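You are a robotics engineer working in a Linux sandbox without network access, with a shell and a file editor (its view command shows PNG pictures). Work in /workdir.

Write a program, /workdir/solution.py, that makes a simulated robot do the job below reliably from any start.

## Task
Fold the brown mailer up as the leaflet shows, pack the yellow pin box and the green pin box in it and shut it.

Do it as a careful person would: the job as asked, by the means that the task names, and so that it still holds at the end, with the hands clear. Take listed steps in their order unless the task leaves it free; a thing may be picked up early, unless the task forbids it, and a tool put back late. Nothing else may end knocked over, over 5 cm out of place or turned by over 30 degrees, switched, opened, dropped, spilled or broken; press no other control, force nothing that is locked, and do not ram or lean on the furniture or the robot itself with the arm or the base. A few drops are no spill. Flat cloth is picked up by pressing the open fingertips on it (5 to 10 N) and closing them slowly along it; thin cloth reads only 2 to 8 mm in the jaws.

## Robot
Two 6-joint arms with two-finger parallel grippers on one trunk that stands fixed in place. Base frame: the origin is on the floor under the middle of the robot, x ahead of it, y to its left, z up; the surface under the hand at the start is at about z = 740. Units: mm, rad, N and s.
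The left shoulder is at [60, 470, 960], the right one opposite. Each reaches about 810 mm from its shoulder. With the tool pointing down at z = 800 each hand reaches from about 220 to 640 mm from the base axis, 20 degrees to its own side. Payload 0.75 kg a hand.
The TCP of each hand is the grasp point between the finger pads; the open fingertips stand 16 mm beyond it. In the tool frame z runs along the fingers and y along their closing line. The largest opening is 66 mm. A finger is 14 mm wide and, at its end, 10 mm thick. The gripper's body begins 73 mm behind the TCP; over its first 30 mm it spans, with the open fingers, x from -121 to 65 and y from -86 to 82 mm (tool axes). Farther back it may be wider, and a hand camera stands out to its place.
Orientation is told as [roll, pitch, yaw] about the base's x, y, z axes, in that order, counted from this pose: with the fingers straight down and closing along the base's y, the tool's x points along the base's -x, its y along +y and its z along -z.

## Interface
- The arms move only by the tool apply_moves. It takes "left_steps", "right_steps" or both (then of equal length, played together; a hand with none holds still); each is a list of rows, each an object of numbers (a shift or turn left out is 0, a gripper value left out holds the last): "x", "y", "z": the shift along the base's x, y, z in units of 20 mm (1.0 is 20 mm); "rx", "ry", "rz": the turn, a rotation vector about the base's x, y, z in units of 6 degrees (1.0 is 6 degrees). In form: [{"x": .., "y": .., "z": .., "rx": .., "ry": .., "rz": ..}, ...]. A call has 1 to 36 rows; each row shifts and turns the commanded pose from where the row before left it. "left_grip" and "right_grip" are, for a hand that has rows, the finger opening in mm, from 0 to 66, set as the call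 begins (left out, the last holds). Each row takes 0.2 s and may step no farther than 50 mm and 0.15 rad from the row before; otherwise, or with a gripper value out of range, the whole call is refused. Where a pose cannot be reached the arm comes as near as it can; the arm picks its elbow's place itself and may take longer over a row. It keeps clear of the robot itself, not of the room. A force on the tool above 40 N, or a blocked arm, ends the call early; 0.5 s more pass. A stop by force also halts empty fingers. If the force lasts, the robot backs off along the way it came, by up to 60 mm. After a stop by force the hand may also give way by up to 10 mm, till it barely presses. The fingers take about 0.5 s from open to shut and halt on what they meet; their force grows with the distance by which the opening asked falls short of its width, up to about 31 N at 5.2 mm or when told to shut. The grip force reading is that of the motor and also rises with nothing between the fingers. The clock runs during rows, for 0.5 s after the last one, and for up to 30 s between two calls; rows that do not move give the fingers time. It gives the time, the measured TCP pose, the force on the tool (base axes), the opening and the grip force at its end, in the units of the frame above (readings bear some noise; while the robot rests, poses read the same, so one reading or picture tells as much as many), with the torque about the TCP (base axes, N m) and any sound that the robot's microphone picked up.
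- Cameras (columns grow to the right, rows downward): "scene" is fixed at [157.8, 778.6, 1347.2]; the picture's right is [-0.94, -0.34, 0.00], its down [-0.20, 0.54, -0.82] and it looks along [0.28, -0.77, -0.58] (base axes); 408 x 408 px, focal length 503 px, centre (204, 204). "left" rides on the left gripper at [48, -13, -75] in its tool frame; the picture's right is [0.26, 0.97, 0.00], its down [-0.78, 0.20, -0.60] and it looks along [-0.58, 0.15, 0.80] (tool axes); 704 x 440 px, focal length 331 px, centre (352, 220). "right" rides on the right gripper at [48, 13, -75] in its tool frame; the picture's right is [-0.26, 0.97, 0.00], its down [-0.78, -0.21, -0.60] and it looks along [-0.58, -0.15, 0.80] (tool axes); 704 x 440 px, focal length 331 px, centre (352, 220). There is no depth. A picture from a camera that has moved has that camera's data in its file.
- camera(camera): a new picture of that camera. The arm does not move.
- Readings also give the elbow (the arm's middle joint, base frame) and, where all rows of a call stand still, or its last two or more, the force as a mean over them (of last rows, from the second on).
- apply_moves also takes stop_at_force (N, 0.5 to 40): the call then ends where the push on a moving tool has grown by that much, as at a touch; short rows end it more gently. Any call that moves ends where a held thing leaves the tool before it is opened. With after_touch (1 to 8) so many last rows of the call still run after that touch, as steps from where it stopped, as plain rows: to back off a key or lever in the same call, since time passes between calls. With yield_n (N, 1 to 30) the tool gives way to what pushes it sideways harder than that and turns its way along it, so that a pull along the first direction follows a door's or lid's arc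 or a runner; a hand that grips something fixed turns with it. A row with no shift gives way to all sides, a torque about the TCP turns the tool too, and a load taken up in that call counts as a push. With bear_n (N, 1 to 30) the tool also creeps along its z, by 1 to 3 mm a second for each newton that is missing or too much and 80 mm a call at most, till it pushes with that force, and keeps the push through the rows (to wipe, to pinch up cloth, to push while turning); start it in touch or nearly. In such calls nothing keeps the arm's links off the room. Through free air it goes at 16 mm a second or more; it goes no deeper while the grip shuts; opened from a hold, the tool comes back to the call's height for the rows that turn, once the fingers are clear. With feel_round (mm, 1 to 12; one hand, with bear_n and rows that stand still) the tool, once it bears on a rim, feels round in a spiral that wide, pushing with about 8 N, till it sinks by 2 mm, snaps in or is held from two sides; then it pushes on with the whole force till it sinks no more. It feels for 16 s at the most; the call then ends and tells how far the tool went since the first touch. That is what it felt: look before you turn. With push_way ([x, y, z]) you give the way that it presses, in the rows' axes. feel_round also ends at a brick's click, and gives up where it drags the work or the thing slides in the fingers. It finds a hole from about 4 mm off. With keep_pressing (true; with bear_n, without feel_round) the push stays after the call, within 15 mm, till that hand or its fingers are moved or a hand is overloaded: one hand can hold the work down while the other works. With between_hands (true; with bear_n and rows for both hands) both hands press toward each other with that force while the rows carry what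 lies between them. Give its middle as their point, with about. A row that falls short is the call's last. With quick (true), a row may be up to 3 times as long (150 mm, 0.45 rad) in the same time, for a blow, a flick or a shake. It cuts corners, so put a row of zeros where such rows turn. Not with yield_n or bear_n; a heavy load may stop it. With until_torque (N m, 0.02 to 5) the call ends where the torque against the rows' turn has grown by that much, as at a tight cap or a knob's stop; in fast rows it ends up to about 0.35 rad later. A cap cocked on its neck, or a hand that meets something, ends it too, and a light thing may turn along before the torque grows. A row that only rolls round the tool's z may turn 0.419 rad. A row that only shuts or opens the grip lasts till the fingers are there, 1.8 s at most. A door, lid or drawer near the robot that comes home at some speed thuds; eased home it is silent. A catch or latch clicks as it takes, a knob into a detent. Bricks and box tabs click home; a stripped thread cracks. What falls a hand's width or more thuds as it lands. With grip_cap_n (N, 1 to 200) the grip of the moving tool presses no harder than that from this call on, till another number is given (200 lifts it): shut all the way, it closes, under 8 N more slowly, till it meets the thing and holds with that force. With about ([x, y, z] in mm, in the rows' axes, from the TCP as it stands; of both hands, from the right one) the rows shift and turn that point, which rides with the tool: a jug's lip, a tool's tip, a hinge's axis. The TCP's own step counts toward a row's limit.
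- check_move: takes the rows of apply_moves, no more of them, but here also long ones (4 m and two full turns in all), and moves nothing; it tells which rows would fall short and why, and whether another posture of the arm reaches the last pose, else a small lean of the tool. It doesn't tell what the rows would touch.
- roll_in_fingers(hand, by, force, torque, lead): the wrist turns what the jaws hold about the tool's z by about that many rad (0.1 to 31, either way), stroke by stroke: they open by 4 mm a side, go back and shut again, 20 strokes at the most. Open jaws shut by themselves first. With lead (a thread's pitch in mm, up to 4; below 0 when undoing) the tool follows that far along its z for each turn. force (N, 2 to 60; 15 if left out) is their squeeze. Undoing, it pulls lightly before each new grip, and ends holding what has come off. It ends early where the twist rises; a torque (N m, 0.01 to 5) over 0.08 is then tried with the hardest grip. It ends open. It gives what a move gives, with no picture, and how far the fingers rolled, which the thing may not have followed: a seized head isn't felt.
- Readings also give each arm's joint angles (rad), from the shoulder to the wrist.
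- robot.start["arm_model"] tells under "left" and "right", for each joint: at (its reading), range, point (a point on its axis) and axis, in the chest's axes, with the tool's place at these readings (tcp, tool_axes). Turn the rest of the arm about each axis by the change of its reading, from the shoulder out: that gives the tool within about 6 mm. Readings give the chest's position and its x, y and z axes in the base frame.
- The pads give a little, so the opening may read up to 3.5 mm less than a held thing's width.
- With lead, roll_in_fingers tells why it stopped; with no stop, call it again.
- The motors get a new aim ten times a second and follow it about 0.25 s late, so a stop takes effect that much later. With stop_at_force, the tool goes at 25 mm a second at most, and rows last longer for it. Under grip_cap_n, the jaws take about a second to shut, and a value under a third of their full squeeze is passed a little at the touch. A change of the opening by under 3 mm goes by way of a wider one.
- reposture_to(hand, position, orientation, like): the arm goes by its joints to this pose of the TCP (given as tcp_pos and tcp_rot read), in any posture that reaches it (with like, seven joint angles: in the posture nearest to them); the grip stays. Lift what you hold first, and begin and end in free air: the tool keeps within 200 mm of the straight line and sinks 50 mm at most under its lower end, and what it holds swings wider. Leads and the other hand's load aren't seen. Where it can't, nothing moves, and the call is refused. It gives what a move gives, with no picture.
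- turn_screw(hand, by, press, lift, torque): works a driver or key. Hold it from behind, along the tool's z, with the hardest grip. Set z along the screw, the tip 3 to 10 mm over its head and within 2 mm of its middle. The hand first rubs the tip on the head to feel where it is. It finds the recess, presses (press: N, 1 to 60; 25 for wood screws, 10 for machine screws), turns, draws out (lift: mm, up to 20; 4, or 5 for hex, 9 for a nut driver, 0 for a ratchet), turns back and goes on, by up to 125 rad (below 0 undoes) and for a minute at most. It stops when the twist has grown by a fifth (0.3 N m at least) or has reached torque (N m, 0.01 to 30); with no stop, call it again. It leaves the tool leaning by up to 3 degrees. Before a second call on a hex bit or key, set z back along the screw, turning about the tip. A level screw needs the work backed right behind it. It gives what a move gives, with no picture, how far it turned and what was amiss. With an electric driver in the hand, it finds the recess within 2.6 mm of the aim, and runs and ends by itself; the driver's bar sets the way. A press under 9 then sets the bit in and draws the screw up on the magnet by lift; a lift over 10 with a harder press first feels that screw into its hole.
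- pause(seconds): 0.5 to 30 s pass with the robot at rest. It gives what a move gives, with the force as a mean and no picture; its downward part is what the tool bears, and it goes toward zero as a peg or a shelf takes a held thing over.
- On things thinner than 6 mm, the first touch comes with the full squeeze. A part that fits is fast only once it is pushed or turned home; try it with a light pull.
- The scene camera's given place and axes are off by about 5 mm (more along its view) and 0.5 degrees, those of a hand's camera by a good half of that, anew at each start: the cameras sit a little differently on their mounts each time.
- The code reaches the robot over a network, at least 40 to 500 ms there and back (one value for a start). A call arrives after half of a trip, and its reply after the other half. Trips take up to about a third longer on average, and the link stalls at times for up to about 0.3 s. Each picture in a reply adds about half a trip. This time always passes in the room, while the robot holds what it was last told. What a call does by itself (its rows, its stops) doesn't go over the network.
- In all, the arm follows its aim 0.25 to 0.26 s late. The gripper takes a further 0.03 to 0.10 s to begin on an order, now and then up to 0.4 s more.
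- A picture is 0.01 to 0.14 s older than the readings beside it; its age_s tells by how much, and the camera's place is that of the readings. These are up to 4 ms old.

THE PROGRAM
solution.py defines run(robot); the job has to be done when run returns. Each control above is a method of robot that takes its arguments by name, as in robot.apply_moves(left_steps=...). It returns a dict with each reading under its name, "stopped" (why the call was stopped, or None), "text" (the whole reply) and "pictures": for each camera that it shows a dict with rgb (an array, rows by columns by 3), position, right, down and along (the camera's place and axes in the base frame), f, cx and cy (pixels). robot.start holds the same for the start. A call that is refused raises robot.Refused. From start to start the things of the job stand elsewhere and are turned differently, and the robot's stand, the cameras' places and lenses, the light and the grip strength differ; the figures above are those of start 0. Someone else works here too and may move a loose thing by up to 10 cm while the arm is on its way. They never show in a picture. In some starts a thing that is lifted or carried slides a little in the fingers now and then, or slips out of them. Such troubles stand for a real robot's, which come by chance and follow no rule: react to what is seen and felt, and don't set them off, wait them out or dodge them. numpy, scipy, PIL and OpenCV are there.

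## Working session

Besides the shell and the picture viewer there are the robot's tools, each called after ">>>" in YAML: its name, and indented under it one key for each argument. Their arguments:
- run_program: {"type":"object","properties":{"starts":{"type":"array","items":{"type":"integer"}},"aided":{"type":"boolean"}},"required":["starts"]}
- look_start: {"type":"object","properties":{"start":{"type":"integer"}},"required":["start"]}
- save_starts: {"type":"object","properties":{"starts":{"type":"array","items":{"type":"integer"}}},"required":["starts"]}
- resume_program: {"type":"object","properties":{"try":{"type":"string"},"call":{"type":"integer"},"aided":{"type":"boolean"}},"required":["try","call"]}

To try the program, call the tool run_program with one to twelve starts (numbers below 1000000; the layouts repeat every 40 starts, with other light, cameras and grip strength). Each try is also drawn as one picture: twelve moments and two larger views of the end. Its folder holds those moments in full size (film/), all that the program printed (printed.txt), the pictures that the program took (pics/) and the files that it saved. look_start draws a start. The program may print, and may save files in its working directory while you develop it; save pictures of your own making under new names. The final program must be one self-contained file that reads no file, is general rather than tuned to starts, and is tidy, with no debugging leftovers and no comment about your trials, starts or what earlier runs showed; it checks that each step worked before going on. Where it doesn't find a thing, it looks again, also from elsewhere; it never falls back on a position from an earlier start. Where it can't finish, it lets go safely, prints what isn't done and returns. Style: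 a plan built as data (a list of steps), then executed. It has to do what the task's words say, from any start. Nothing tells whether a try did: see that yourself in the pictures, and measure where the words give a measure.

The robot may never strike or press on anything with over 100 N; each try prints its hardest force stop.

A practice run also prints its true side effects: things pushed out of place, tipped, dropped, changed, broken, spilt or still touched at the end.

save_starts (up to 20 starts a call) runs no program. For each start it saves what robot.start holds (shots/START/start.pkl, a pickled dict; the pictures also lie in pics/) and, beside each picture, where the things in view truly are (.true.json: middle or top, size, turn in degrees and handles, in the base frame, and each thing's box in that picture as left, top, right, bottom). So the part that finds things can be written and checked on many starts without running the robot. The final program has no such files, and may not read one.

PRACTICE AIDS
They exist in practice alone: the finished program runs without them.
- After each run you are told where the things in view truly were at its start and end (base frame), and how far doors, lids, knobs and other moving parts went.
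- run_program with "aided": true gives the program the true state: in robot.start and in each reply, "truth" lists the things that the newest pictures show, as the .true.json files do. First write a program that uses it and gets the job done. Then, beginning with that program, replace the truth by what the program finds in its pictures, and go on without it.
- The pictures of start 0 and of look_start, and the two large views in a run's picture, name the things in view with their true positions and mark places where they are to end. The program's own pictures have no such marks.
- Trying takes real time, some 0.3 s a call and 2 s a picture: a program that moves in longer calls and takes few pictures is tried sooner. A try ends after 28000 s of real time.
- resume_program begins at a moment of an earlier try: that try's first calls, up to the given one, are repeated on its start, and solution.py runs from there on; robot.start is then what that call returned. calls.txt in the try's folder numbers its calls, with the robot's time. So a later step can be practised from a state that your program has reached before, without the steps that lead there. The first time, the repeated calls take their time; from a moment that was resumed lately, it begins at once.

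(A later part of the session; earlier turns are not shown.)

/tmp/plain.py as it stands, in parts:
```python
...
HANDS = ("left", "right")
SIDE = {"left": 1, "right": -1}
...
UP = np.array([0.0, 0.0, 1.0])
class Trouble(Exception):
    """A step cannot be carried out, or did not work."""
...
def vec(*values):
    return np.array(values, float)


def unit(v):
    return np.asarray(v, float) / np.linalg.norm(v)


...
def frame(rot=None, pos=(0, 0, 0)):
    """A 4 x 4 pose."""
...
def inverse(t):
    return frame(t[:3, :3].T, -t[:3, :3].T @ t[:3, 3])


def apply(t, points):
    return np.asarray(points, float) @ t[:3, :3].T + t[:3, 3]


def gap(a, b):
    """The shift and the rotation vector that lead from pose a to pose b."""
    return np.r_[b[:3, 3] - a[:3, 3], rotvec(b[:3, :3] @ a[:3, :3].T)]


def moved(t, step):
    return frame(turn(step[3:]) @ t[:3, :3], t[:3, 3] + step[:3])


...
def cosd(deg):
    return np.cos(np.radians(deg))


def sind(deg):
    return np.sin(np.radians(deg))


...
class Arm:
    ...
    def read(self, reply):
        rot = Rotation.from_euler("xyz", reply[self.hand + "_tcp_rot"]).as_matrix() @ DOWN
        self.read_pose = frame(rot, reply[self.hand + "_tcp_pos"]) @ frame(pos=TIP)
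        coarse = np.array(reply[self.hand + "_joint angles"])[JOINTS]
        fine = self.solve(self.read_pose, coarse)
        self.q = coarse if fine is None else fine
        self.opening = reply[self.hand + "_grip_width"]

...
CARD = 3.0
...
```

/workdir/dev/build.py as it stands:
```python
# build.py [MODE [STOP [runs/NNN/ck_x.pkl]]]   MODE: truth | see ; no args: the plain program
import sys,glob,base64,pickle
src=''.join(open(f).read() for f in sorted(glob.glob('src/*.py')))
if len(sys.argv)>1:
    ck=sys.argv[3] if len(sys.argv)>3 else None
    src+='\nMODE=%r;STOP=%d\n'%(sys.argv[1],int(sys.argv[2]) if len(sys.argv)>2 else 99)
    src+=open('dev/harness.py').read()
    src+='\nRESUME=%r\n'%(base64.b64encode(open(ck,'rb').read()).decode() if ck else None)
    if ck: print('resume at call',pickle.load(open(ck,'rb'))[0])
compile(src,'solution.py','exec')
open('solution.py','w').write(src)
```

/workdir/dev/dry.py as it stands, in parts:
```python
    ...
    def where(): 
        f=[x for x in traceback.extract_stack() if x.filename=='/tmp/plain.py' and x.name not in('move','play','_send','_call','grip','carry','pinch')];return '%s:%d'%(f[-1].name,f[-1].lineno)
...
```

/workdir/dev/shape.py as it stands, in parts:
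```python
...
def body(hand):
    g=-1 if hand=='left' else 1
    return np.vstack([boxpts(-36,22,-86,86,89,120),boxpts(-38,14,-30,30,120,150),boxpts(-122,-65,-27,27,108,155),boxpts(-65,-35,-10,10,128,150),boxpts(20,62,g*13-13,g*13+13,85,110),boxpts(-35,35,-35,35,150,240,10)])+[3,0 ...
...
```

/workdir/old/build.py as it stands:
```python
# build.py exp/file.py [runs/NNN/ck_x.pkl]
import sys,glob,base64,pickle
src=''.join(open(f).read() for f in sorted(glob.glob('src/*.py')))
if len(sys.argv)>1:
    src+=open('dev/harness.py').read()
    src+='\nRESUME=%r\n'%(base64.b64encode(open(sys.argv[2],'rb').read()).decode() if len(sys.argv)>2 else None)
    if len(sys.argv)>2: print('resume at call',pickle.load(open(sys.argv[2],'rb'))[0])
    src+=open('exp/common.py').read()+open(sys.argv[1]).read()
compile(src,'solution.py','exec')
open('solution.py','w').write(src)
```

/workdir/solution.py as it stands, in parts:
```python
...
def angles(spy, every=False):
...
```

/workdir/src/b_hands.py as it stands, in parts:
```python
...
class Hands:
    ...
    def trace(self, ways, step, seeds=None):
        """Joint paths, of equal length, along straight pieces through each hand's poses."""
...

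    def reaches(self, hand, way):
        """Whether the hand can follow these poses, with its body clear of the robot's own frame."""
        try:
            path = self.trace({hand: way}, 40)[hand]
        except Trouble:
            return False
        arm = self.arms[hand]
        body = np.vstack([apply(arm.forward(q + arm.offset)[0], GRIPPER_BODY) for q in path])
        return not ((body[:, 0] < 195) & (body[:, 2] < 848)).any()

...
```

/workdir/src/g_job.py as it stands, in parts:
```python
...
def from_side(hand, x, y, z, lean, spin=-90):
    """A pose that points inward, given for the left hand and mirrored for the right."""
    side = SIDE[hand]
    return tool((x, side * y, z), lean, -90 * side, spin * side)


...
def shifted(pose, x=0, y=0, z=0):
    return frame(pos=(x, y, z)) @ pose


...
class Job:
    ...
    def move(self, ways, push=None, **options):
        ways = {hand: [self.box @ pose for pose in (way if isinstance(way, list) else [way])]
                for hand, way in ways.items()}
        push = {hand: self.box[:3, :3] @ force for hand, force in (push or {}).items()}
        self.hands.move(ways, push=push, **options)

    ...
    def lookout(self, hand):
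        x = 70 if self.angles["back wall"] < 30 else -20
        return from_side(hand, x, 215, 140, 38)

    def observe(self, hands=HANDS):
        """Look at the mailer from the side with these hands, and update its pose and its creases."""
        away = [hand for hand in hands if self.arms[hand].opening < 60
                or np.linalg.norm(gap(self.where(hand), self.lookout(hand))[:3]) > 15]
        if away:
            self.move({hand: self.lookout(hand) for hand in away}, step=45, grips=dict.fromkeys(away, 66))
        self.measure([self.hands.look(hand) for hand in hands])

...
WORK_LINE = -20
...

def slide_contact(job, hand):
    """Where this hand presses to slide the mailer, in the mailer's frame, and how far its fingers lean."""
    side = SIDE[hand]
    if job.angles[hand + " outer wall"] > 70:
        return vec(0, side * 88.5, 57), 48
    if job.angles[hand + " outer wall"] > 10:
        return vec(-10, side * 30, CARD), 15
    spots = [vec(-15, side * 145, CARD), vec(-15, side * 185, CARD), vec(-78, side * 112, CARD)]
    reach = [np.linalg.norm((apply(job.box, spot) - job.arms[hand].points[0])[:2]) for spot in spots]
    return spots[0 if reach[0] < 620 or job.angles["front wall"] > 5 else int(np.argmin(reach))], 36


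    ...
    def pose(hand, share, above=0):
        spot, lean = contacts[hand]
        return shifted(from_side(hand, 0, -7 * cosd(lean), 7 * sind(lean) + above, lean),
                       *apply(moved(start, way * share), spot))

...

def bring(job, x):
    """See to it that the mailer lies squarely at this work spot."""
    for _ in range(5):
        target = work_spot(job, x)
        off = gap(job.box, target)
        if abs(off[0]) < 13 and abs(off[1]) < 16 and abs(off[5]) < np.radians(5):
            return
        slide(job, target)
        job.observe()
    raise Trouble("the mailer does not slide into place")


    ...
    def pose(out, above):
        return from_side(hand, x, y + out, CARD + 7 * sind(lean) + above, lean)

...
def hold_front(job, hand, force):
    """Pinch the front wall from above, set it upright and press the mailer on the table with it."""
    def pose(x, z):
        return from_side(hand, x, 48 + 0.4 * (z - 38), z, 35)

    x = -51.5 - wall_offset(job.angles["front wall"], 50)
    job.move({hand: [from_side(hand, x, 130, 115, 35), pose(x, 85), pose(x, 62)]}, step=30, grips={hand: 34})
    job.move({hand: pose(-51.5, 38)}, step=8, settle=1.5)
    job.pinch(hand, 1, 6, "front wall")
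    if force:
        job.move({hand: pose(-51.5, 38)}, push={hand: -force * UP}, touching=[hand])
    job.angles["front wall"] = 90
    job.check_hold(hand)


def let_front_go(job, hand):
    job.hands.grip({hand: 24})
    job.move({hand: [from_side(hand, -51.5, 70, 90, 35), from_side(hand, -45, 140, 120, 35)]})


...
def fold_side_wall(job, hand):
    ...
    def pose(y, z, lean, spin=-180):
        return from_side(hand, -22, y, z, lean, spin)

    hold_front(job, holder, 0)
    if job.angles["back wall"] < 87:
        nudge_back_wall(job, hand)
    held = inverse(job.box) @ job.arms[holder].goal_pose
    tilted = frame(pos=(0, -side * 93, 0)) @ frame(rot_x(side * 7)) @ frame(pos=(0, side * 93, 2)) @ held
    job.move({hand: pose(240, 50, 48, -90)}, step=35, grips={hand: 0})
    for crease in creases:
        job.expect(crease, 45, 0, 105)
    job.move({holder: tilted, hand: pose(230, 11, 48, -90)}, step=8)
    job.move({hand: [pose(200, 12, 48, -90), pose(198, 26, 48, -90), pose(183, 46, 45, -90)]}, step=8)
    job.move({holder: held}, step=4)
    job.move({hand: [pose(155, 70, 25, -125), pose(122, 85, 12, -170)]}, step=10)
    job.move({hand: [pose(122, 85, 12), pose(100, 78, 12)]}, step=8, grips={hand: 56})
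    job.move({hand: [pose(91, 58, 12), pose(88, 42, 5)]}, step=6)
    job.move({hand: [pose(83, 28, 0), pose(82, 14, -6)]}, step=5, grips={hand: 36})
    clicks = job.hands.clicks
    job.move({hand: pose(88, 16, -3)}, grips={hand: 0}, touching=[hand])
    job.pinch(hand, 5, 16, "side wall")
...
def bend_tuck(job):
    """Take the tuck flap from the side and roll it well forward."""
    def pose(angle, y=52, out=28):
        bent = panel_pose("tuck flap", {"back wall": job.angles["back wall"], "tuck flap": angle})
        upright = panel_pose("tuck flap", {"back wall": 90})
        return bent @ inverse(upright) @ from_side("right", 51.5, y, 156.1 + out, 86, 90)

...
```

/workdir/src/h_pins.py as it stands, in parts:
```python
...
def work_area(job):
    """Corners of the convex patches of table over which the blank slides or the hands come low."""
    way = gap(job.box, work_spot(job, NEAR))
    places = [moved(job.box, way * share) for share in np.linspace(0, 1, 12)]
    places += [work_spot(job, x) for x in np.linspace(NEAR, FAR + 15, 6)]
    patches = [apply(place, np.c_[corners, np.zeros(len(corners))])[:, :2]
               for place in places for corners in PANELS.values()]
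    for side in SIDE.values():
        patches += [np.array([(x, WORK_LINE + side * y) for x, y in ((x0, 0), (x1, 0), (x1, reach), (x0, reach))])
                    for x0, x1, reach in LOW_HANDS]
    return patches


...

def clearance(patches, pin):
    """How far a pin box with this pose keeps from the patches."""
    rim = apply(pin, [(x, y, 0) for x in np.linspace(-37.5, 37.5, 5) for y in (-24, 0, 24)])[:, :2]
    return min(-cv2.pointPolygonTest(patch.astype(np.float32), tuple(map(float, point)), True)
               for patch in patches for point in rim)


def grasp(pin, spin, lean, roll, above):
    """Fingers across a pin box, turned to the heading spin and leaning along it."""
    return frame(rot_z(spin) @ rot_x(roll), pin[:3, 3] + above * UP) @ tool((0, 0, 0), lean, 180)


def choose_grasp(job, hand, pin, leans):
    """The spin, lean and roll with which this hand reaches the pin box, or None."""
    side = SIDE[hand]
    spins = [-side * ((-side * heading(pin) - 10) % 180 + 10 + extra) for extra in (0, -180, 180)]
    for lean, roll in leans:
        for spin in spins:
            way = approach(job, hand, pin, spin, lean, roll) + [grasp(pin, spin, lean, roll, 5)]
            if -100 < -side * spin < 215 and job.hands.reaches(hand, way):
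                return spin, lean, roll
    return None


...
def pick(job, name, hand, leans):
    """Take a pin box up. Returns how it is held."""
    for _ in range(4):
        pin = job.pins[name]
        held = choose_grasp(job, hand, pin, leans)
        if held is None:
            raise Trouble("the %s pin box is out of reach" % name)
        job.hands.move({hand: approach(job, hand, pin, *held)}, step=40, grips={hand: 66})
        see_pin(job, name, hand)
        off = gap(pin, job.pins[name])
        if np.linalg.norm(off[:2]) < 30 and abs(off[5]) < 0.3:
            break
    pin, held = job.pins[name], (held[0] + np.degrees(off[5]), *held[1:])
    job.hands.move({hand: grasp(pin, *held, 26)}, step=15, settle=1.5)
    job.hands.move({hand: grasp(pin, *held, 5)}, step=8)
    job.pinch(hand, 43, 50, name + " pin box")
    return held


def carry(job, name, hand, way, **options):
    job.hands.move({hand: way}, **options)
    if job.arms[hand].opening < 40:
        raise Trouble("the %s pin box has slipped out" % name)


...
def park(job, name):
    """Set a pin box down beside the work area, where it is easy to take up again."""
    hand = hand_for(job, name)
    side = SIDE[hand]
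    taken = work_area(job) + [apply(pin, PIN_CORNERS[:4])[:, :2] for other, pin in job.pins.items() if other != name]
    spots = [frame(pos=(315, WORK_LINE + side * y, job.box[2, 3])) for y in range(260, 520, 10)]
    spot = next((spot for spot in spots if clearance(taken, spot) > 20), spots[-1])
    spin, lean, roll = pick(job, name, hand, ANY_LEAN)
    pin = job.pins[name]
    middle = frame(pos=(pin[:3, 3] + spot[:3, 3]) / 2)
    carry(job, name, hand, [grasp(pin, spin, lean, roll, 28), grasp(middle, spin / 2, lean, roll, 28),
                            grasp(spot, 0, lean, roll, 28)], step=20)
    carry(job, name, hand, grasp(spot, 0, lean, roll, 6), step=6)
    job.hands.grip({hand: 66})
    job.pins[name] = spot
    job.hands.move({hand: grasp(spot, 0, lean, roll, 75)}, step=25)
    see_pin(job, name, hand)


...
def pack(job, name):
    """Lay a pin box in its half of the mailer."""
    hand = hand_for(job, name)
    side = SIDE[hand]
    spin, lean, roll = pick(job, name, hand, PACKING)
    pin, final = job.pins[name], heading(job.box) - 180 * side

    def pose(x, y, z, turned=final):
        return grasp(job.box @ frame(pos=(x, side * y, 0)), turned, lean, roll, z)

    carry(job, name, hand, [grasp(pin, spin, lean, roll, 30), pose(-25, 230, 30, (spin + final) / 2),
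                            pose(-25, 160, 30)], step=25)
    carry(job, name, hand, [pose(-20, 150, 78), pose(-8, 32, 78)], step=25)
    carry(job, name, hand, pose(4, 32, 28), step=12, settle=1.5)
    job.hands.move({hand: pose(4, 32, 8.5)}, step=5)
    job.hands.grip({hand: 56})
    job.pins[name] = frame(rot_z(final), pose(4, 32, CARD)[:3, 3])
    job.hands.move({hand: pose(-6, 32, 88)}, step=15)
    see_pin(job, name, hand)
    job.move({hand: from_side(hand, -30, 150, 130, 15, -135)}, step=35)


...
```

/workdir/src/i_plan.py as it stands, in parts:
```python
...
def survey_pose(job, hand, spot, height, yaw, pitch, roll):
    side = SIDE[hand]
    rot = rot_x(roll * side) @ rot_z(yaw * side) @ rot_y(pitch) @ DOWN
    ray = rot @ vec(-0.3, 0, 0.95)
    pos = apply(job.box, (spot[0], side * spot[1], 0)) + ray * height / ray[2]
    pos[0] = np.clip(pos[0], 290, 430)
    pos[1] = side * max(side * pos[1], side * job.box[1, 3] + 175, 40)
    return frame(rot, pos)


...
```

```bash
cd /workdir && python - <<'E'
p='/workdir/src/g_job.py';s=open(p).read()
s=s.replace("return from_side(hand, x, 48 + 0.4 * (z - 38), z, 35)","return from_side(hand, x, 50 + 0.4 * (z - 38), z, 38)")
s=s.replace("[from_side(hand, x, 130, 115, 35), pose(x, 85)","[from_side(hand, x, 130, 115, 38), pose(x, 85)")
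s=s.replace("[from_side(hand, -51.5, 70, 90, 35), from_side(hand, -45, 140, 120, 35)]","[from_side(hand, -51.5, 72, 90, 38), from_side(hand, -45, 140, 120, 38)]")
s=s.replace("def pose(angle, y=52, out=28)","def pose(angle, y=58, out=28)")
s=s.replace("pose(240, 50, 48, -90)","pose(240, 50, 45, -90)").replace("pose(230, 11, 48, -90)","pose(230, 12, 45, -90)").replace("[pose(200, 12, 48, -90), pose(198, 26, 48, -90)","[pose(200, 13, 45, -90), pose(198, 26, 45, -90)")
open(p,'w').write(s)
p='/workdir/src/h_pins.py';s=open(p).read()
a=s.index("    for side in SIDE.values():");b=s.index("def clearance")
s=s[:a]+'''    return patches + [np.array([(x, WORK_LINE + y) for x, y in ((372, -280), (525, -280), (525, 280), (372, 280))])]


'''+s[b:]
s=s.replace("frame(pos=(315, WORK_LINE","frame(pos=(312, WORK_LINE")
s=s.replace('''    carry(job, name, hand, [grasp(pin, spin, lean, roll, 30), pose(-25, 230, 30, (spin + final) / 2),
                            pose(-25, 160, 30)], step=25)
    carry(job, name, hand, [pose(-20, 150, 78), pose(-8, 32, 78)], step=25)
''','''    x, y, _ = (inverse(job.box) @ pin)[:3, 3]
    x, y = min(x, 60), max(side * y, 290 + 0.5 * np.clip(x + 40, 0, 100))      # where it can turn clear of the lid
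    carry(job, name, hand, [grasp(pin, spin, lean, roll, 48), pose(x, y, 48, spin),
                            pose(x, y, 48, (spin + final) / 2), pose(-20, 260, 48), pose(-25, 160, 48)], step=30)
    carry(job, name, hand, [pose(-20, 145, 78), pose(-8, 32, 78)], step=25)
''')
open(p,'w').write(s)
E
python dev/dry.py -c 38 | grep -E "ok|FAIL|pack|tuck|hold_front|shelf|table|hands| j"; time (python dev/dry.py $(seq 0 19) > /tmp/a.txt & python dev/dry.py $(seq 20 39) > /tmp/b.txt; wait); cat /tmp/a.txt /tmp/b.txt | cut -c1-230
```

```text
38 ok t580 n267 parky[312. 270.] parkg[ 312. -280.] 
WARN raise_lid:888 {'r j5': -4}
WARN hold_front:781 {'r:F': -3, 'l:F': -3, 'l:lt': -2, 'l:li': -1, 'r:rt': -2, 'r:ri': -1, 'l:lw': -4}
WARN hold_front:778 {'r:rt': -2, 'r:ri': -1, 'l:lt': -2, 'l:li': -1, 'l:lw': -4}
WARN bend_tuck:1074 {'r:rw': -4}
0 ok t103 n47 parkg[ 312. -280.] {'slide:728': {'l shelf': -12}, 'slide:730': {'l shelf': -12}, 'slide:732': {'l shelf': -6}}
1 ok t86 n38 {'slide:728': {'r shelf': -23}, 'slide:730': {'r shelf': -23}, 'slide:732': {'r shelf': -23}}
2 ok t129 n56 parky[312. 290.] parkg[ 312. -280.] {'slide:728': {'r shelf': -23}, 'slide:730': {'r shelf': -23}, 'slide:732': {'r shelf': -16}}
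3 ok t124 n56 parky[312. 350.] parkg[ 312. -280.] {'slide:728': {'r shelf': -23}, 'slide:730': {'r shelf': -23}, 'slide:732': {'r shelf': -23}}
4 ok t108 n47 parky[312. 240.] {'find_things:1308': {'l j1': -1}}
5 ok t106 n47 parky[312. 240.] {'pick:1196': {'l j1': -4}, 'pick:1197': {'l j1': -8}, 'park:1231': {'l j1': -6}, 'slide:728': {'l shelf': -23}, 'slide:730': {'l shelf': -23}, 'slide:732': {'l shelf': -23}}
6 ok t106 n47 parkg[ 312. -280.] 
7 ok t108 n48 parkg[ 312. -280.] 
8 FAIL step 0 the left hand cannot reach a place that it needs [('find_things', 1308), ('survey', 20)]
9 ok t92 n39 {'slide:728': {'r shelf': -22}, 'slide:730': {'r shelf': -22}, 'slide:732': {'r shelf': -18}}
10 ok t105 n47 parkg[ 312. -280.] {'slide:728': {'r shelf': -23}, 'slide:730': {'r shelf': -23}, 'slide:732': {'r shelf': -23}}
11 ok t103 n47 parkg[ 312. -280.] 
12 ok t106 n47 parky[312. 280.] {'slide:728': {'r shelf': -23}, 'slide:730': {'r shelf': -23}, 'slide:732': {'r shelf': -23}}
13 ok t122 n56 parky[312. 300.] parkg[ 312. -280.] 
14 ok t120 n48 parkg[ 312. -280.] {'slide:732': {'r shelf': -23}, 'slide:735': {'r shelf': -19}}
15 ok t88 n39 {'slide:728': {'l shelf': -23}, 'slide:730': {'l shelf': -23}, 'slide:732': {'l shelf': -23}}
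16 ok t102 n47 parky[312. 240.] 
17 ok t108 n47 parky[312. 240.] 
18 ok t101 n47 parkg[ 312. -280.] 
19 ok t126 n56 parky[312. 240.] parkg[ 312. -280.] 
20 ok t106 n47 parky[312. 240.] 
21 ok t84 n38 {'slide:728': {'l shelf': -23}, 'slide:730': {'l shelf': -23}, 'slide:732': {'l shelf': -23}}
22 FAIL step 0 the left hand cannot reach a place that it needs [('find_things', 1308), ('survey', 20)]
23 ok t113 n48 parkg[ 312. -280.] {'slide:728': {'l shelf': -5}, 'slide:730': {'l shelf': -5}}
24 ok t106 n47 parky[312. 240.] {'slide:728': {'l shelf': -14}, 'slide:730': {'l shelf': -14}, 'slide:732': {'l shelf': -7}}
25 FAIL step 0 the left hand cannot reach a place that it needs [('find_things', 1308), ('survey', 20)]
26 ok t114 n48 parky[312. 240.] {'slide:728': {'l shelf': -23}, 'slide:730': {'l shelf': -23}, 'slide:732': {'l shelf': -23}}
27 ok t105 n47 parky[312. 240.] {'slide:728': {'l shelf': -16}, 'slide:730': {'l shelf': -16}, 'slide:732': {'l shelf': -10}}
28 ok t100 n47 parkg[ 312. -290.] {'pick:1196': {'r j1': -2}, 'pick:1197': {'r j1': -5}, 'park:1231': {'r j1': -3}}
29 ok t120 n56 parky[312. 240.] parkg[ 312. -310.] 
30 FAIL step 0 the left hand cannot reach a place that it needs [('find_things', 1308), ('survey', 20)]
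31 ok t112 n47 parky[312. 240.] 
32 ok t127 n56 parky[312. 250.] parkg[ 312. -280.] {'slide:728': {'l shelf': -1}, 'slide:730': {'l shelf': -1}}
33 ok t106 n47 parky[312. 240.] {'find_things:1308': {'l j2': -7}, 'pick:1196': {'l j1': -2}, 'pick:1197': {'l j1': -6}, 'park:1231': {'l j1': -4}}
34 ok t107 n48 parkg[ 312. -300.] 
35 ok t105 n47 parkg[ 312. -300.] {'slide:728': {'r shelf': -16}, 'slide:730': {'r shelf': -16}, 'slide:732': {'r shelf': -14}}
36 FAIL step 0 the left hand cannot reach a place that it needs [('find_things', 1308), ('survey', 20)]
37 ok t113 n47 parky[312. 240.] 
38 ok t128 n56 parky[312. 270.] parkg[ 312. -280.] 
39 ok t113 n48 parky[312. 240.] 
real	2m0.537s
user	3m38.040s
sys	0m0.656s
```

```bash
cd /workdir && python - <<'E'
p='/workdir/src/g_job.py';s=open(p).read()
s=s.replace("return from_side(hand, x, 50 + 0.4 * (z - 38), z, 38)","return from_side(hand, x, 48 + 0.4 * (z - 38), z, 35)")
s=s.replace("130, 115, 38)","130, 115, 35)").replace("[from_side(hand, -51.5, 72, 90, 38), from_side(hand, -45, 140, 120, 38)]","[from_side(hand, -51.5, 70, 90, 35), from_side(hand, -45, 140, 120, 35)]")
a=s.index("def slide_contact");b=s.index("def bring")
s=s[:a]+'''def slide_spots(job, hand):
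    """Where this hand may press to slide the mailer, best first: x, y and z in its frame, and the fingers' lean."""
    if job.angles[hand + " outer wall"] > 70:
        return [(0, 88.5, 57, 48)]
    if job.angles[hand + " outer wall"] > 10:
        return [(-10, 30, CARD, 15)]
    spots = [(-15, 145), (-15, 185), (35, 185)]
    if job.angles["back wall"] < 10:
        spots += [(35, 145), (78, 112), (-78, 112), (165, 100)]
    return [(*spot, CARD, 36) for spot in spots]


def slide(job, target):
    """Press on both sides of the mailer and slide it over the table."""
    start, way = job.box, gap(job.box, target)
    shares = np.linspace(0, 1, int(abs(way[5]) / 0.15) + 2)

    def track(hand, x, y, z, lean):
        """The hand's poses: over the spot, just over it, and then on it all along the way."""
        on = [shifted(from_side(hand, 0, -7 * cosd(lean), 7 * sind(lean), lean),
                      *apply(moved(start, way * share), (x, SIDE[hand] * y, z))) for share in shares]
        return [shifted(on[0], z=60), shifted(on[0], z=8), *on]

    tracks = {}
    for hand in HANDS:
        options = [track(hand, *spot) for spot in slide_spots(job, hand)]
        tracks[hand] = next((option for option in options if job.hands.reaches(hand, option)), options[0])
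    job.hands.move({hand: poses[:2] for hand, poses in tracks.items()}, step=35, grips=dict.fromkeys(HANDS, 0))
    job.hands.move({hand: poses[2] for hand, poses in tracks.items()}, step=3, push=dict.fromkeys(HANDS, -12 * UP))
    job.hands.move({hand: poses[3:] for hand, poses in tracks.items()}, step=12,
                   push={hand: 6 * unit((poses[-1] - poses[2])[:3, 3] + 1e-3) - 12 * UP for hand, poses in tracks.items()})
    job.box = target
    job.hands.move({hand: [shifted(poses[-1], z=z) for z in (15, 50)] for hand, poses in tracks.items()}, step=20)


'''+s[b:]
open(p,'w').write(s)
p='/workdir/src/b_hands.py';s=open(p).read()
s=s.replace('''    def reaches(self, hand, way):
        """Whether the hand can follow these poses, with its body clear of the robot's own frame."""
        try:
            path = self.trace({hand: way}, 40)[hand]
''','''    def reaches(self, hand, way, spare=0.1):
        """Whether the hand can follow these poses, with some range to spare and clear of the robot's own frame."""
        try:
            path = np.array(self.trace({hand: way}, 40)[hand])
''')
s=s.replace('''        return not ((body[:, 0] < 195) & (body[:, 2] < 848)).any()''','''        return (np.minimum(path - arm.LOWER, arm.UPPER - path).min() > spare
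                and not ((body[:, 0] < 195) & (body[:, 2] < 848)).any())''')
open(p,'w').write(s)
p='/workdir/src/h_pins.py';s=open(p).read()
s=s.replace("def choose_grasp(job, hand, pin, leans):","def choose_grasp(job, hand, pin, leans, spare=0.1):").replace("job.hands.reaches(hand, way):","job.hands.reaches(hand, way, spare):")
s=s.replace("held = choose_grasp(job, hand, pin, leans)\n","held = choose_grasp(job, hand, pin, leans) or choose_grasp(job, hand, pin, leans, 0)\n")
open(p,'w').write(s)
p='/workdir/src/i_plan.py';s=open(p).read()
s=s.replace('''    pos[0] = np.clip(pos[0], 290, 430)
    pos[1] = side * max(side * pos[1], side * job.box[1, 3] + 175, 40)
''','''    pos[:2] = max(pos[0], 290), side * max(side * pos[1], side * job.box[1, 3] + 175, 40)
    reach = (pos - job.arms[hand].points[0]) * vec(1, 1, 0)
    pos -= unit(reach) * max(0, np.linalg.norm(reach) - 500)
''')
open(p,'w').write(s)
E
time (python dev/dry.py $(seq 0 19) > /tmp/a.txt & python dev/dry.py $(seq 20 39) > /tmp/b.txt; wait); cat /tmp/a.txt /tmp/b.txt | grep -E "FAIL|\{" | cut -c1-230
```

```text
8 FAIL step 3 the left hand cannot reach a place that it needs [('lay_blank_straight', 1319), ('bring', 749), ('slide', 734)] parky[312. 240.]
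real	2m8.804s
user	4m6.921s
sys	0m0.442s
```

```bash
cd /workdir && python - <<'E'
p='/workdir/src/g_job.py';s=open(p).read()
a=s.index("def slide(job");b=s.index("    job.hands.move({hand: poses[:2] for")
s=s[:a]+'''def slide_track(job, hand, way):
    """This hand's poses for a slide: over its spot, just over it, and on it all along. None if it has no spot."""
    for x, y, z, lean in slide_spots(job, hand):
        on = [shifted(from_side(hand, 0, -7 * cosd(lean), 7 * sind(lean), lean),
                      *apply(moved(job.box, way * share), (x, SIDE[hand] * y, z)))
              for share in np.linspace(0, 1, int(abs(way[5]) / 0.15) + 2)]
        track = [shifted(on[0], z=60), shifted(on[0], z=8), *on]
        if job.hands.reaches(hand, track, 0.04):
            return track
    return None


def slide(job, target):
    """Press on both sides of the mailer and slide it to the target, or as far toward it as the hands can follow."""
    for share in (1, 0.6, 0.3):
        way = gap(job.box, target) * share
        tracks = {hand: slide_track(job, hand, way) for hand in HANDS}
        if all(tracks.values()):
            break
    else:
        raise Trouble("the mailer lies out of reach")
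'''+s[b:]
s=s.replace("    job.box = target\n","    job.box = moved(job.box, way)\n")
s=s.replace('''        x = 70 if self.angles["back wall"] < 30 else -20
        return from_side(hand, x, 215, 140, 38)
''','''        """From where this hand sees the mailer, in the base frame."""
        middle = np.clip(self.box[:3, 3], (310, -80, 0), (420, 40, 1000))
        return shifted(from_side(hand, 70 if self.angles["back wall"] < 30 else -20, 215, 140, 38), *middle)
''')
s=s.replace('''gap(self.where(hand), self.lookout(hand))''','''gap(self.arms[hand].pose, self.lookout(hand))''')
s=s.replace('''            self.move({hand: self.lookout(hand) for hand in away}, step=45''','''            self.hands.move({hand: self.lookout(hand) for hand in away}, step=45''')
s=s.replace("    for _ in range(5):\n        target = work_spot","    for _ in range(6):\n        target = work_spot")
open(p,'w').write(s)
E
python dev/dry.py 8 22 | cut -c1-200; python dev/dry.py -c 38 | grep -E "ok|FAIL|shelf|table|hands| j"; python dev/build.py truth; df -h /workdir | tail -1
```

```text
8 ok t122 n52 parky[312. 240.] 
22 ok t109 n47 parky[312. 240.] 
38 ok t582 n267 parky[312. 270.] parkg[ 312. -280.] 
WARN raise_lid:899 {'r j5': -4}
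/dev/vda        252G  2.0G   80G   3% /
```

>>> run_program:
  starts: [38,5,22]
  aided: true

```text
start 38: the program ran to its end; ended at 189 s after 104 calls; force stops 0; side effects: none; picture: runs/059_start38/film.png
truly, at the start (base frame, mm): brown mailer middle [343.0, 13.0, 741.0], turned -92.0 degrees; yellow pin box middle [388.0, 283.0, 748.0], turned -130.0 degrees; brown mailer inside top [347.0, 12.0, 743.0], turned -92.0 degrees; green pin box middle [416.0, -288.0, 748.0], turned 139.0 degrees; brown mailer left outer wall middle [347.0, 133.0, 741.0], turned to -0.0 degrees (shut 90.0, open 0.0); brown mailer left wall top middle [348.0, 164.0, 741.0], turned to -0.0 degrees (shut 90.0, open 0.0); brown mailer left front ear middle [269.0, 127.0, 741.0], turned to -0.0 degrees (shut 90.0, open 0.0); brown mailer left inner wall middle [349.0, 194.0, 741.0], turned to -0.0 degrees (shut 90.0, open 0.0); brown mailer left back ear middle [424.0, 123.0, 741.0], turned to 0.0 degrees (shut 90.0, open 0.0); brown mailer front wall middle [265.0, 15.0, 741.0], turned to 0.0 degrees (shut 90.0, open 0.0); brown mailer back wall middle [423.0, 10.0, 741.0], turned to -0.0 degrees (shut 90.0, open 0.0); brown mailer left lid wing middle [503.0, 110.0, 741.0], turned to 0.0 degrees (shut 90.0, open 0.0); brown mailer right wall top middle [339.0, -139.0, 741.0], turned to -0.0 degrees (shut 90.0, open 0.0); brown mailer right outer wall middle [340.0, -108.0, 741.0], turned to -0.0 degrees (shut 90.0, open 0.0); brown mailer right inner wall middle [338.0, -169.0, 741.0], turned to -0.0 degrees (shut 90.0, open 0.0); brown mailer right back ear middle [418.0, -102.0, 741.0], turned to 0.0 degrees (shut 90.0, open 0.0)
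truly, at the end (base frame, mm): brown mailer middle [262.0, -2.0, 741.0], turned -110.0 degrees; yellow pin box middle [302.0, 271.0, 748.0], turned 0.0 degrees; brown mailer inside top [265.0, -3.0, 743.0], turned -110.0 degrees; green pin box middle [316.0, -279.0, 748.0], turned 1.0 degrees; brown mailer right lid wing middle [323.0, -132.0, 834.0], turned to 3.8 degrees (shut 90.0, open 0.0); brown mailer right back ear middle [284.0, -129.0, 764.0], turned to 1.4 degrees (shut 90.0, open 0.0); brown mailer left inner wall middle [323.0, 169.0, 742.0], turned to -0.0 degrees (shut 90.0, open 0.0); brown mailer left wall top middle [313.0, 141.0, 742.0], turned to 0.9 degrees (shut 90.0, open 0.0); brown mailer right inner wall middle [200.0, -173.0, 742.0], turned to -0.0 degrees (shut 90.0, open 0.0); brown mailer left front ear middle [227.0, 130.0, 742.0], turned to 0.9 degrees (shut 90.0, open 0.0); brown mailer left outer wall middle [302.0, 112.0, 742.0], turned to 0.1 degrees (shut 90.0, open 0.0); brown mailer right wall top middle [210.0, -145.0, 742.0], turned to 0.6 degrees (shut 90.0, open 0.0); brown mailer right outer wall middle [221.0, -116.0, 742.0], turned to 0.0 degrees (shut 90.0, open 0.0); brown mailer left lid wing middle [393.0, 59.0, 834.0], turned to 1.0 degrees (shut 90.0, open 0.0); brown mailer left back ear middle [361.0, 82.0, 764.0], turned to -1.4 degrees (shut 90.0, open 0.0); brown mailer tuck flap middle [392.0, -48.0, 898.0], turned to 0.2 degrees (shut 90.0, open 0.0)
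truly, parts that move: brown mailer left outer wall turns from 90 (shut) to 0 (open) degrees: -0 at the start, -0.1 to 2.5 on the way, 0.1 at the end; brown mailer left wall top turns from 90 (shut) to 0 (open) degrees: -0 at the start, -0 to 1 on the way, 0.9 at the end; brown mailer left front ear turns from 90 (shut) to 0 (open) degrees: -0 at the start, -0 to 2.3 on the way, 0.9 at the end; brown mailer left inner wall turns from 90 (shut) to 0 (open) degrees: -0 at the start, -0 to -0 on the way, -0 at the end; brown mailer left back ear turns from 90 (shut) to 0 (open) degrees: 0 at the start, -1.4 to 1.5 on the way, -1.4 at the end; brown mailer front wall turns from 90 (shut) to 0 (open) degrees: 0 at the start, 0 to 0 on the way, 0 at the end; brown mailer back wall turns from 90 (shut) to 0 (open) degrees: -0 at the start, -0.1 to 119.8 on the way, 60.3 at the end; brown mailer left lid wing turns from 90 (shut) to 0 (open) degrees: 0 at the start, 0 to 1.1 on the way, 1 at the end
FAILED 4 fold the back wall up the mailer lies out of reach

start 5: the program ran to its end; ended at 163 s after 94 calls; force stops 0; side effects: none; picture: runs/059_start5/film.png
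truly, at the start (base frame, mm): brown mailer middle [283.0, -135.0, 741.0], turned -68.0 degrees; yellow pin box middle [443.0, 101.0, 748.0], turned -19.0 degrees; brown mailer inside top [287.0, -134.0, 743.0], turned -68.0 degrees; green pin box middle [270.0, -427.0, 748.0], turned -149.0 degrees; brown mailer left lid wing middle [390.0, 19.0, 741.0], turned to 0.0 degrees (shut 90.0, open 0.0); brown mailer left back ear middle [313.0, -2.0, 741.0], turned to 0.0 degrees (shut 90.0, open 0.0); brown mailer lid middle [428.0, -76.0, 741.0], turned to -0.0 degrees (shut 90.0, open 0.0); brown mailer left outer wall middle [238.0, -23.0, 741.0], turned to -0.0 degrees (shut 90.0, open 0.0); brown mailer left wall top middle [226.0, 6.0, 741.0], turned to -0.0 degrees (shut 90.0, open 0.0); brown mailer back wall middle [357.0, -105.0, 741.0], turned to -0.0 degrees (shut 90.0, open 0.0); brown mailer left inner wall middle [215.0, 33.0, 741.0], turned to -0.0 degrees (shut 90.0, open 0.0); brown mailer tuck flap middle [496.0, -48.0, 741.0], turned to -0.0 degrees (shut 90.0, open 0.0); brown mailer left front ear middle [169.0, -60.0, 741.0], turned to -0.0 degrees (shut 90.0, open 0.0); brown mailer right inner wall middle [352.0, -303.0, 741.0], turned to -0.0 degrees (shut 90.0, open 0.0); brown mailer right wall top middle [341.0, -276.0, 741.0], turned to -0.0 degrees (shut 90.0, open 0.0); brown mailer right lid wing middle [467.0, -170.0, 741.0], turned to 0.0 degrees (shut 90.0, open 0.0)
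truly, at the end (base frame, mm): brown mailer middle [264.0, -6.0, 741.0], turned -108.0 degrees; yellow pin box middle [316.0, 244.0, 748.0], turned 180.0 degrees; brown mailer inside top [267.0, -7.0, 743.0], turned -108.0 degrees; green pin box middle [270.0, -427.0, 748.0], turned -149.0 degrees; brown mailer right lid wing middle [321.0, -131.0, 839.0], turned to -1.3 degrees (shut 90.0, open 0.0); brown mailer right back ear middle [288.0, -131.0, 766.0], turned to 0.1 degrees (shut 90.0, open 0.0); brown mailer left inner wall middle [319.0, 168.0, 742.0], turned to -0.0 degrees (shut 90.0, open 0.0); brown mailer left wall top middle [310.0, 139.0, 742.0], turned to 0.0 degrees (shut 90.0, open 0.0); brown mailer right inner wall middle [209.0, -179.0, 742.0], turned to -0.0 degrees (shut 90.0, open 0.0); brown mailer right wall top middle [218.0, -150.0, 742.0], turned to 0.6 degrees (shut 90.0, open 0.0); brown mailer left outer wall middle [300.0, 110.0, 742.0], turned to 0.1 degrees (shut 90.0, open 0.0); brown mailer left lid wing middle [382.0, 64.0, 839.0], turned to 1.3 degrees (shut 90.0, open 0.0); brown mailer left front ear middle [224.0, 125.0, 742.0], turned to 0.6 degrees (shut 90.0, open 0.0); brown mailer right outer wall middle [227.0, -121.0, 742.0], turned to 0.0 degrees (shut 90.0, open 0.0); brown mailer left back ear middle [357.0, 83.0, 765.0], turned to -1.3 degrees (shut 90.0, open 0.0); brown mailer tuck flap middle [378.0, -42.0, 906.0], turned to 0.4 degrees (shut 90.0, open 0.0)
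truly, parts that move: brown mailer left lid wing turns from 90 (shut) to 0 (open) degrees: 0 at the start, 0 to 1.3 on the way, 1.3 at the end; brown mailer left back ear turns from 90 (shut) to 0 (open) degrees: 0 at the start, -1.4 to 2.3 on the way, -1.3 at the end; brown mailer lid turns from 90 (shut) to 0 (open) degrees: -0 at the start, -1.9 to 6.1 on the way, 0.3 at the end; brown mailer left outer wall turns from 90 (shut) to 0 (open) degrees: -0 at the start, -0 to 3.3 on the way, 0.1 at the end; brown mailer left wall top turns from 90 (shut) to 0 (open) degrees: -0 at the start, -0 to -0 on the way, 0 at the end; brown mailer back wall turns from 90 (shut) to 0 (open) degrees: -0 at the start, -0.1 to 131.9 on the way, 67.1 at the end; brown mailer left inner wall turns from 90 (shut) to 0 (open) degrees: -0 at the start, -0 to -0 on the way, -0 at the end; brown mailer tuck flap turns from 90 (shut) to 0 (open) degrees: -0 at the start, -0 to 0.4 on the way, 0.4 at the end
FAILED 4 fold the back wall up the mailer lies out of reach

start 22: the program ran to its end; ended at 189 s after 100 calls; force stops 0; side effects: none; picture: runs/059_start22/film.png
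truly, at the start (base frame, mm): brown mailer middle [380.0, -181.0, 741.0], turned -102.0 degrees; yellow pin box middle [381.0, 189.0, 748.0], turned -129.0 degrees; brown mailer inside top [384.0, -182.0, 743.0], turned -102.0 degrees; green pin box middle [576.0, -444.0, 748.0], turned 150.0 degrees; brown mailer left front ear middle [328.0, -55.0, 741.0], turned to -0.0 degrees (shut 90.0, open 0.0); brown mailer left wall top middle [412.0, -33.0, 741.0], turned to -0.0 degrees (shut 90.0, open 0.0); brown mailer left outer wall middle [406.0, -63.0, 741.0], turned to -0.0 degrees (shut 90.0, open 0.0); brown mailer left inner wall middle [419.0, -4.0, 741.0], turned to -0.0 degrees (shut 90.0, open 0.0); brown mailer front wall middle [303.0, -165.0, 741.0], turned to 0.0 degrees (shut 90.0, open 0.0); brown mailer left back ear middle [480.0, -88.0, 741.0], turned to 0.0 degrees (shut 90.0, open 0.0); brown mailer right back ear middle [432.0, -308.0, 741.0], turned to 0.0 degrees (shut 90.0, open 0.0); brown mailer right inner wall middle [342.0, -359.0, 741.0], turned to -0.0 degrees (shut 90.0, open 0.0); brown mailer back wall middle [458.0, -198.0, 741.0], turned to -0.0 degrees (shut 90.0, open 0.0); brown mailer right outer wall middle [354.0, -300.0, 741.0], turned to -0.0 degrees (shut 90.0, open 0.0); brown mailer right lid wing middle [512.0, -314.0, 741.0], turned to 0.0 degrees (shut 90.0, open 0.0); brown mailer left lid wing middle [555.0, -115.0, 741.0], turned to 0.0 degrees (shut 90.0, open 0.0)
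truly, at the end (base frame, mm): brown mailer middle [262.0, 3.0, 742.0], turned -108.0 degrees; yellow pin box middle [307.0, 246.0, 748.0], turned 1.0 degrees; brown mailer inside top [266.0, 2.0, 743.0], turned -108.0 degrees; green pin box middle [576.0, -444.0, 748.0], turned 150.0 degrees; brown mailer right lid wing middle [320.0, -123.0, 838.0], turned to -0.4 degrees (shut 90.0, open 0.0); brown mailer right back ear middle [286.0, -123.0, 765.0], turned to 1.0 degrees (shut 90.0, open 0.0); brown mailer left inner wall middle [319.0, 176.0, 742.0], turned to 0.3 degrees (shut 90.0, open 0.0); brown mailer left wall top middle [310.0, 148.0, 742.0], turned to 0.5 degrees (shut 90.0, open 0.0); brown mailer right inner wall middle [205.0, -169.0, 742.0], turned to -0.0 degrees (shut 90.0, open 0.0); brown mailer right wall top middle [214.0, -141.0, 742.0], turned to 0.7 degrees (shut 90.0, open 0.0); brown mailer left front ear middle [224.0, 134.0, 742.0], turned to 0.5 degrees (shut 90.0, open 0.0); brown mailer left outer wall middle [300.0, 118.0, 742.0], turned to 0.1 degrees (shut 90.0, open 0.0); brown mailer left lid wing middle [383.0, 71.0, 838.0], turned to 0.3 degrees (shut 90.0, open 0.0); brown mailer right outer wall middle [224.0, -111.0, 742.0], turned to -0.0 degrees (shut 90.0, open 0.0); brown mailer left back ear middle [357.0, 90.0, 765.0], turned to 0.5 degrees (shut 90.0, open 0.0); brown mailer tuck flap middle [378.0, -35.0, 906.0], turned to 0.1 degrees (shut 90.0, open 0.0)
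truly, parts that move: brown mailer left front ear turns from 90 (shut) to 0 (open) degrees: -0 at the start, -0 to 2.6 on the way, 0.5 at the end; brown mailer left wall top turns from 90 (shut) to 0 (open) degrees: -0 at the start, -0.3 to 0.5 on the way, 0.5 at the end; brown mailer left outer wall turns from 90 (shut) to 0 (open) degrees: -0 at the start, -0.1 to 3.2 on the way, 0.1 at the end; brown mailer left inner wall turns from 90 (shut) to 0 (open) degrees: -0 at the start, -0 to 0.3 on the way, 0.3 at the end; brown mailer front wall turns from 90 (shut) to 0 (open) degrees: 0 at the start, -0.1 to 0.1 on the way, -0 at the end; brown mailer left back ear turns from 90 (shut) to 0 (open) degrees: 0 at the start, 0 to 2.2 on the way, 0.5 at the end; brown mailer right back ear turns from 90 (shut) to 0 (open) degrees: 0 at the start, 0 to 1.1 on the way, 1 at the end; brown mailer right inner wall turns from 90 (shut) to 0 (open) degrees: -0 at the start, -0 to -0 on the way, -0 at the end
FAILED 4 fold the back wall up the mailer lies out of reach
```

```bash
cd /workdir; for r in $(ls -d runs/* | tail -3); do echo "## $r"; cut -c1-220 $r/brief.txt; done
```

```text
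## runs/059_start22
survey shift (1.5,-6.8,2.0) -0.5 (0.4,0.1,0.0,1.0,-2.6,2.1) (1.4,-0.1,-0.1,-5.9,0.3,2.9)
0  and the pin boxes #12 t13 x0  M=(380,-181,741)/-12/0
1 llow pin box aside #24 t37 x1  M=(380,-181,741)/-12/0
survey shift (3.5,-5.5,1.7) -0.7 (0.4,0.0,0.0,0.9,-2.6,2.2) (1.5,0.0,-0.1,-5.9,0.2,3.1)
3 the blank straight #50 t78 x0  M=(319,-14,742)/0/0
#93 TROUBLE the mailer lies out of reach ['bring:756', 'slide:740'] ?B=64 ?L=4 M=(262,3,742)/-18/0
#97 TROUBLE the mailer lies out of reach ['bring:756', 'slide:740'] ?B=64 ?L=4 M=(262,3,742)/-18/0
FAILED 4 fold the back wall up the mailer lies out of reach
## runs/059_start38
survey shift (5.6,-0.5,2.0) -1.1 (2.0,0.0,-0.2,-4.2,-3.2,1.5) (-2.0,-0.1,-0.0,2.8,1.0,-0.6)
0  and the pin boxes #12 t12 x0  M=(343,13,741)/-2/0
1 llow pin box aside #25 t36 x1  M=(343,13,741)/-2/0
2 reen pin box aside #35 t56 x1  M=(343,13,741)/-2/0
survey shift (4.9,-0.4,2.1) -1.3 (2.1,-0.0,-0.2,-4.2,-3.2,1.7) (-2.0,-0.1,-0.0,2.8,1.0,-0.8)
3 the blank straight #54 t82 x0  M=(321,-17,742)/1/0
#97 TROUBLE the mailer lies out of reach ['bring:756', 'slide:740'] ?B=60 rw=4 M=(262,-2,741)/-20/0
#101 TROUBLE the mailer lies out of reach ['bring:756', 'slide:740'] ?B=60 rw=4 M=(262,-2,741)/-20/0
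FAILED 4 fold the back wall up the mailer lies out of reach
## runs/059_start5
survey shift (-1.7,-3.6,1.7) 0.1 (-0.6,-0.2,-0.2,2.8,0.9,-1.7) (0.2,-0.0,-0.0,-2.4,1.0,-1.7)
0  and the pin boxes #12 t11 x0  M=(283,-135,741)/22/0
1 llow pin box aside #25 t38 x1  M=(283,-135,741)/22/0
survey shift (-0.9,-2.7,1.6) 0.1 (-0.7,-0.2,-0.3,2.7,1.0,-1.9) (0.3,0.1,-0.0,-2.4,0.9,-1.5)
3 the blank straight #44 t64 x0  M=(318,-24,742)/1/0
#87 TROUBLE the mailer lies out of reach ['bring:756', 'slide:740'] ?B=67 M=(264,-6,741)/-18/0
#91 TROUBLE the mailer lies out of reach ['bring:756', 'slide:740'] ?B=67 M=(264,-6,741)/-18/0
FAILED 4 fold the back wall up the mailer lies out of reach
```

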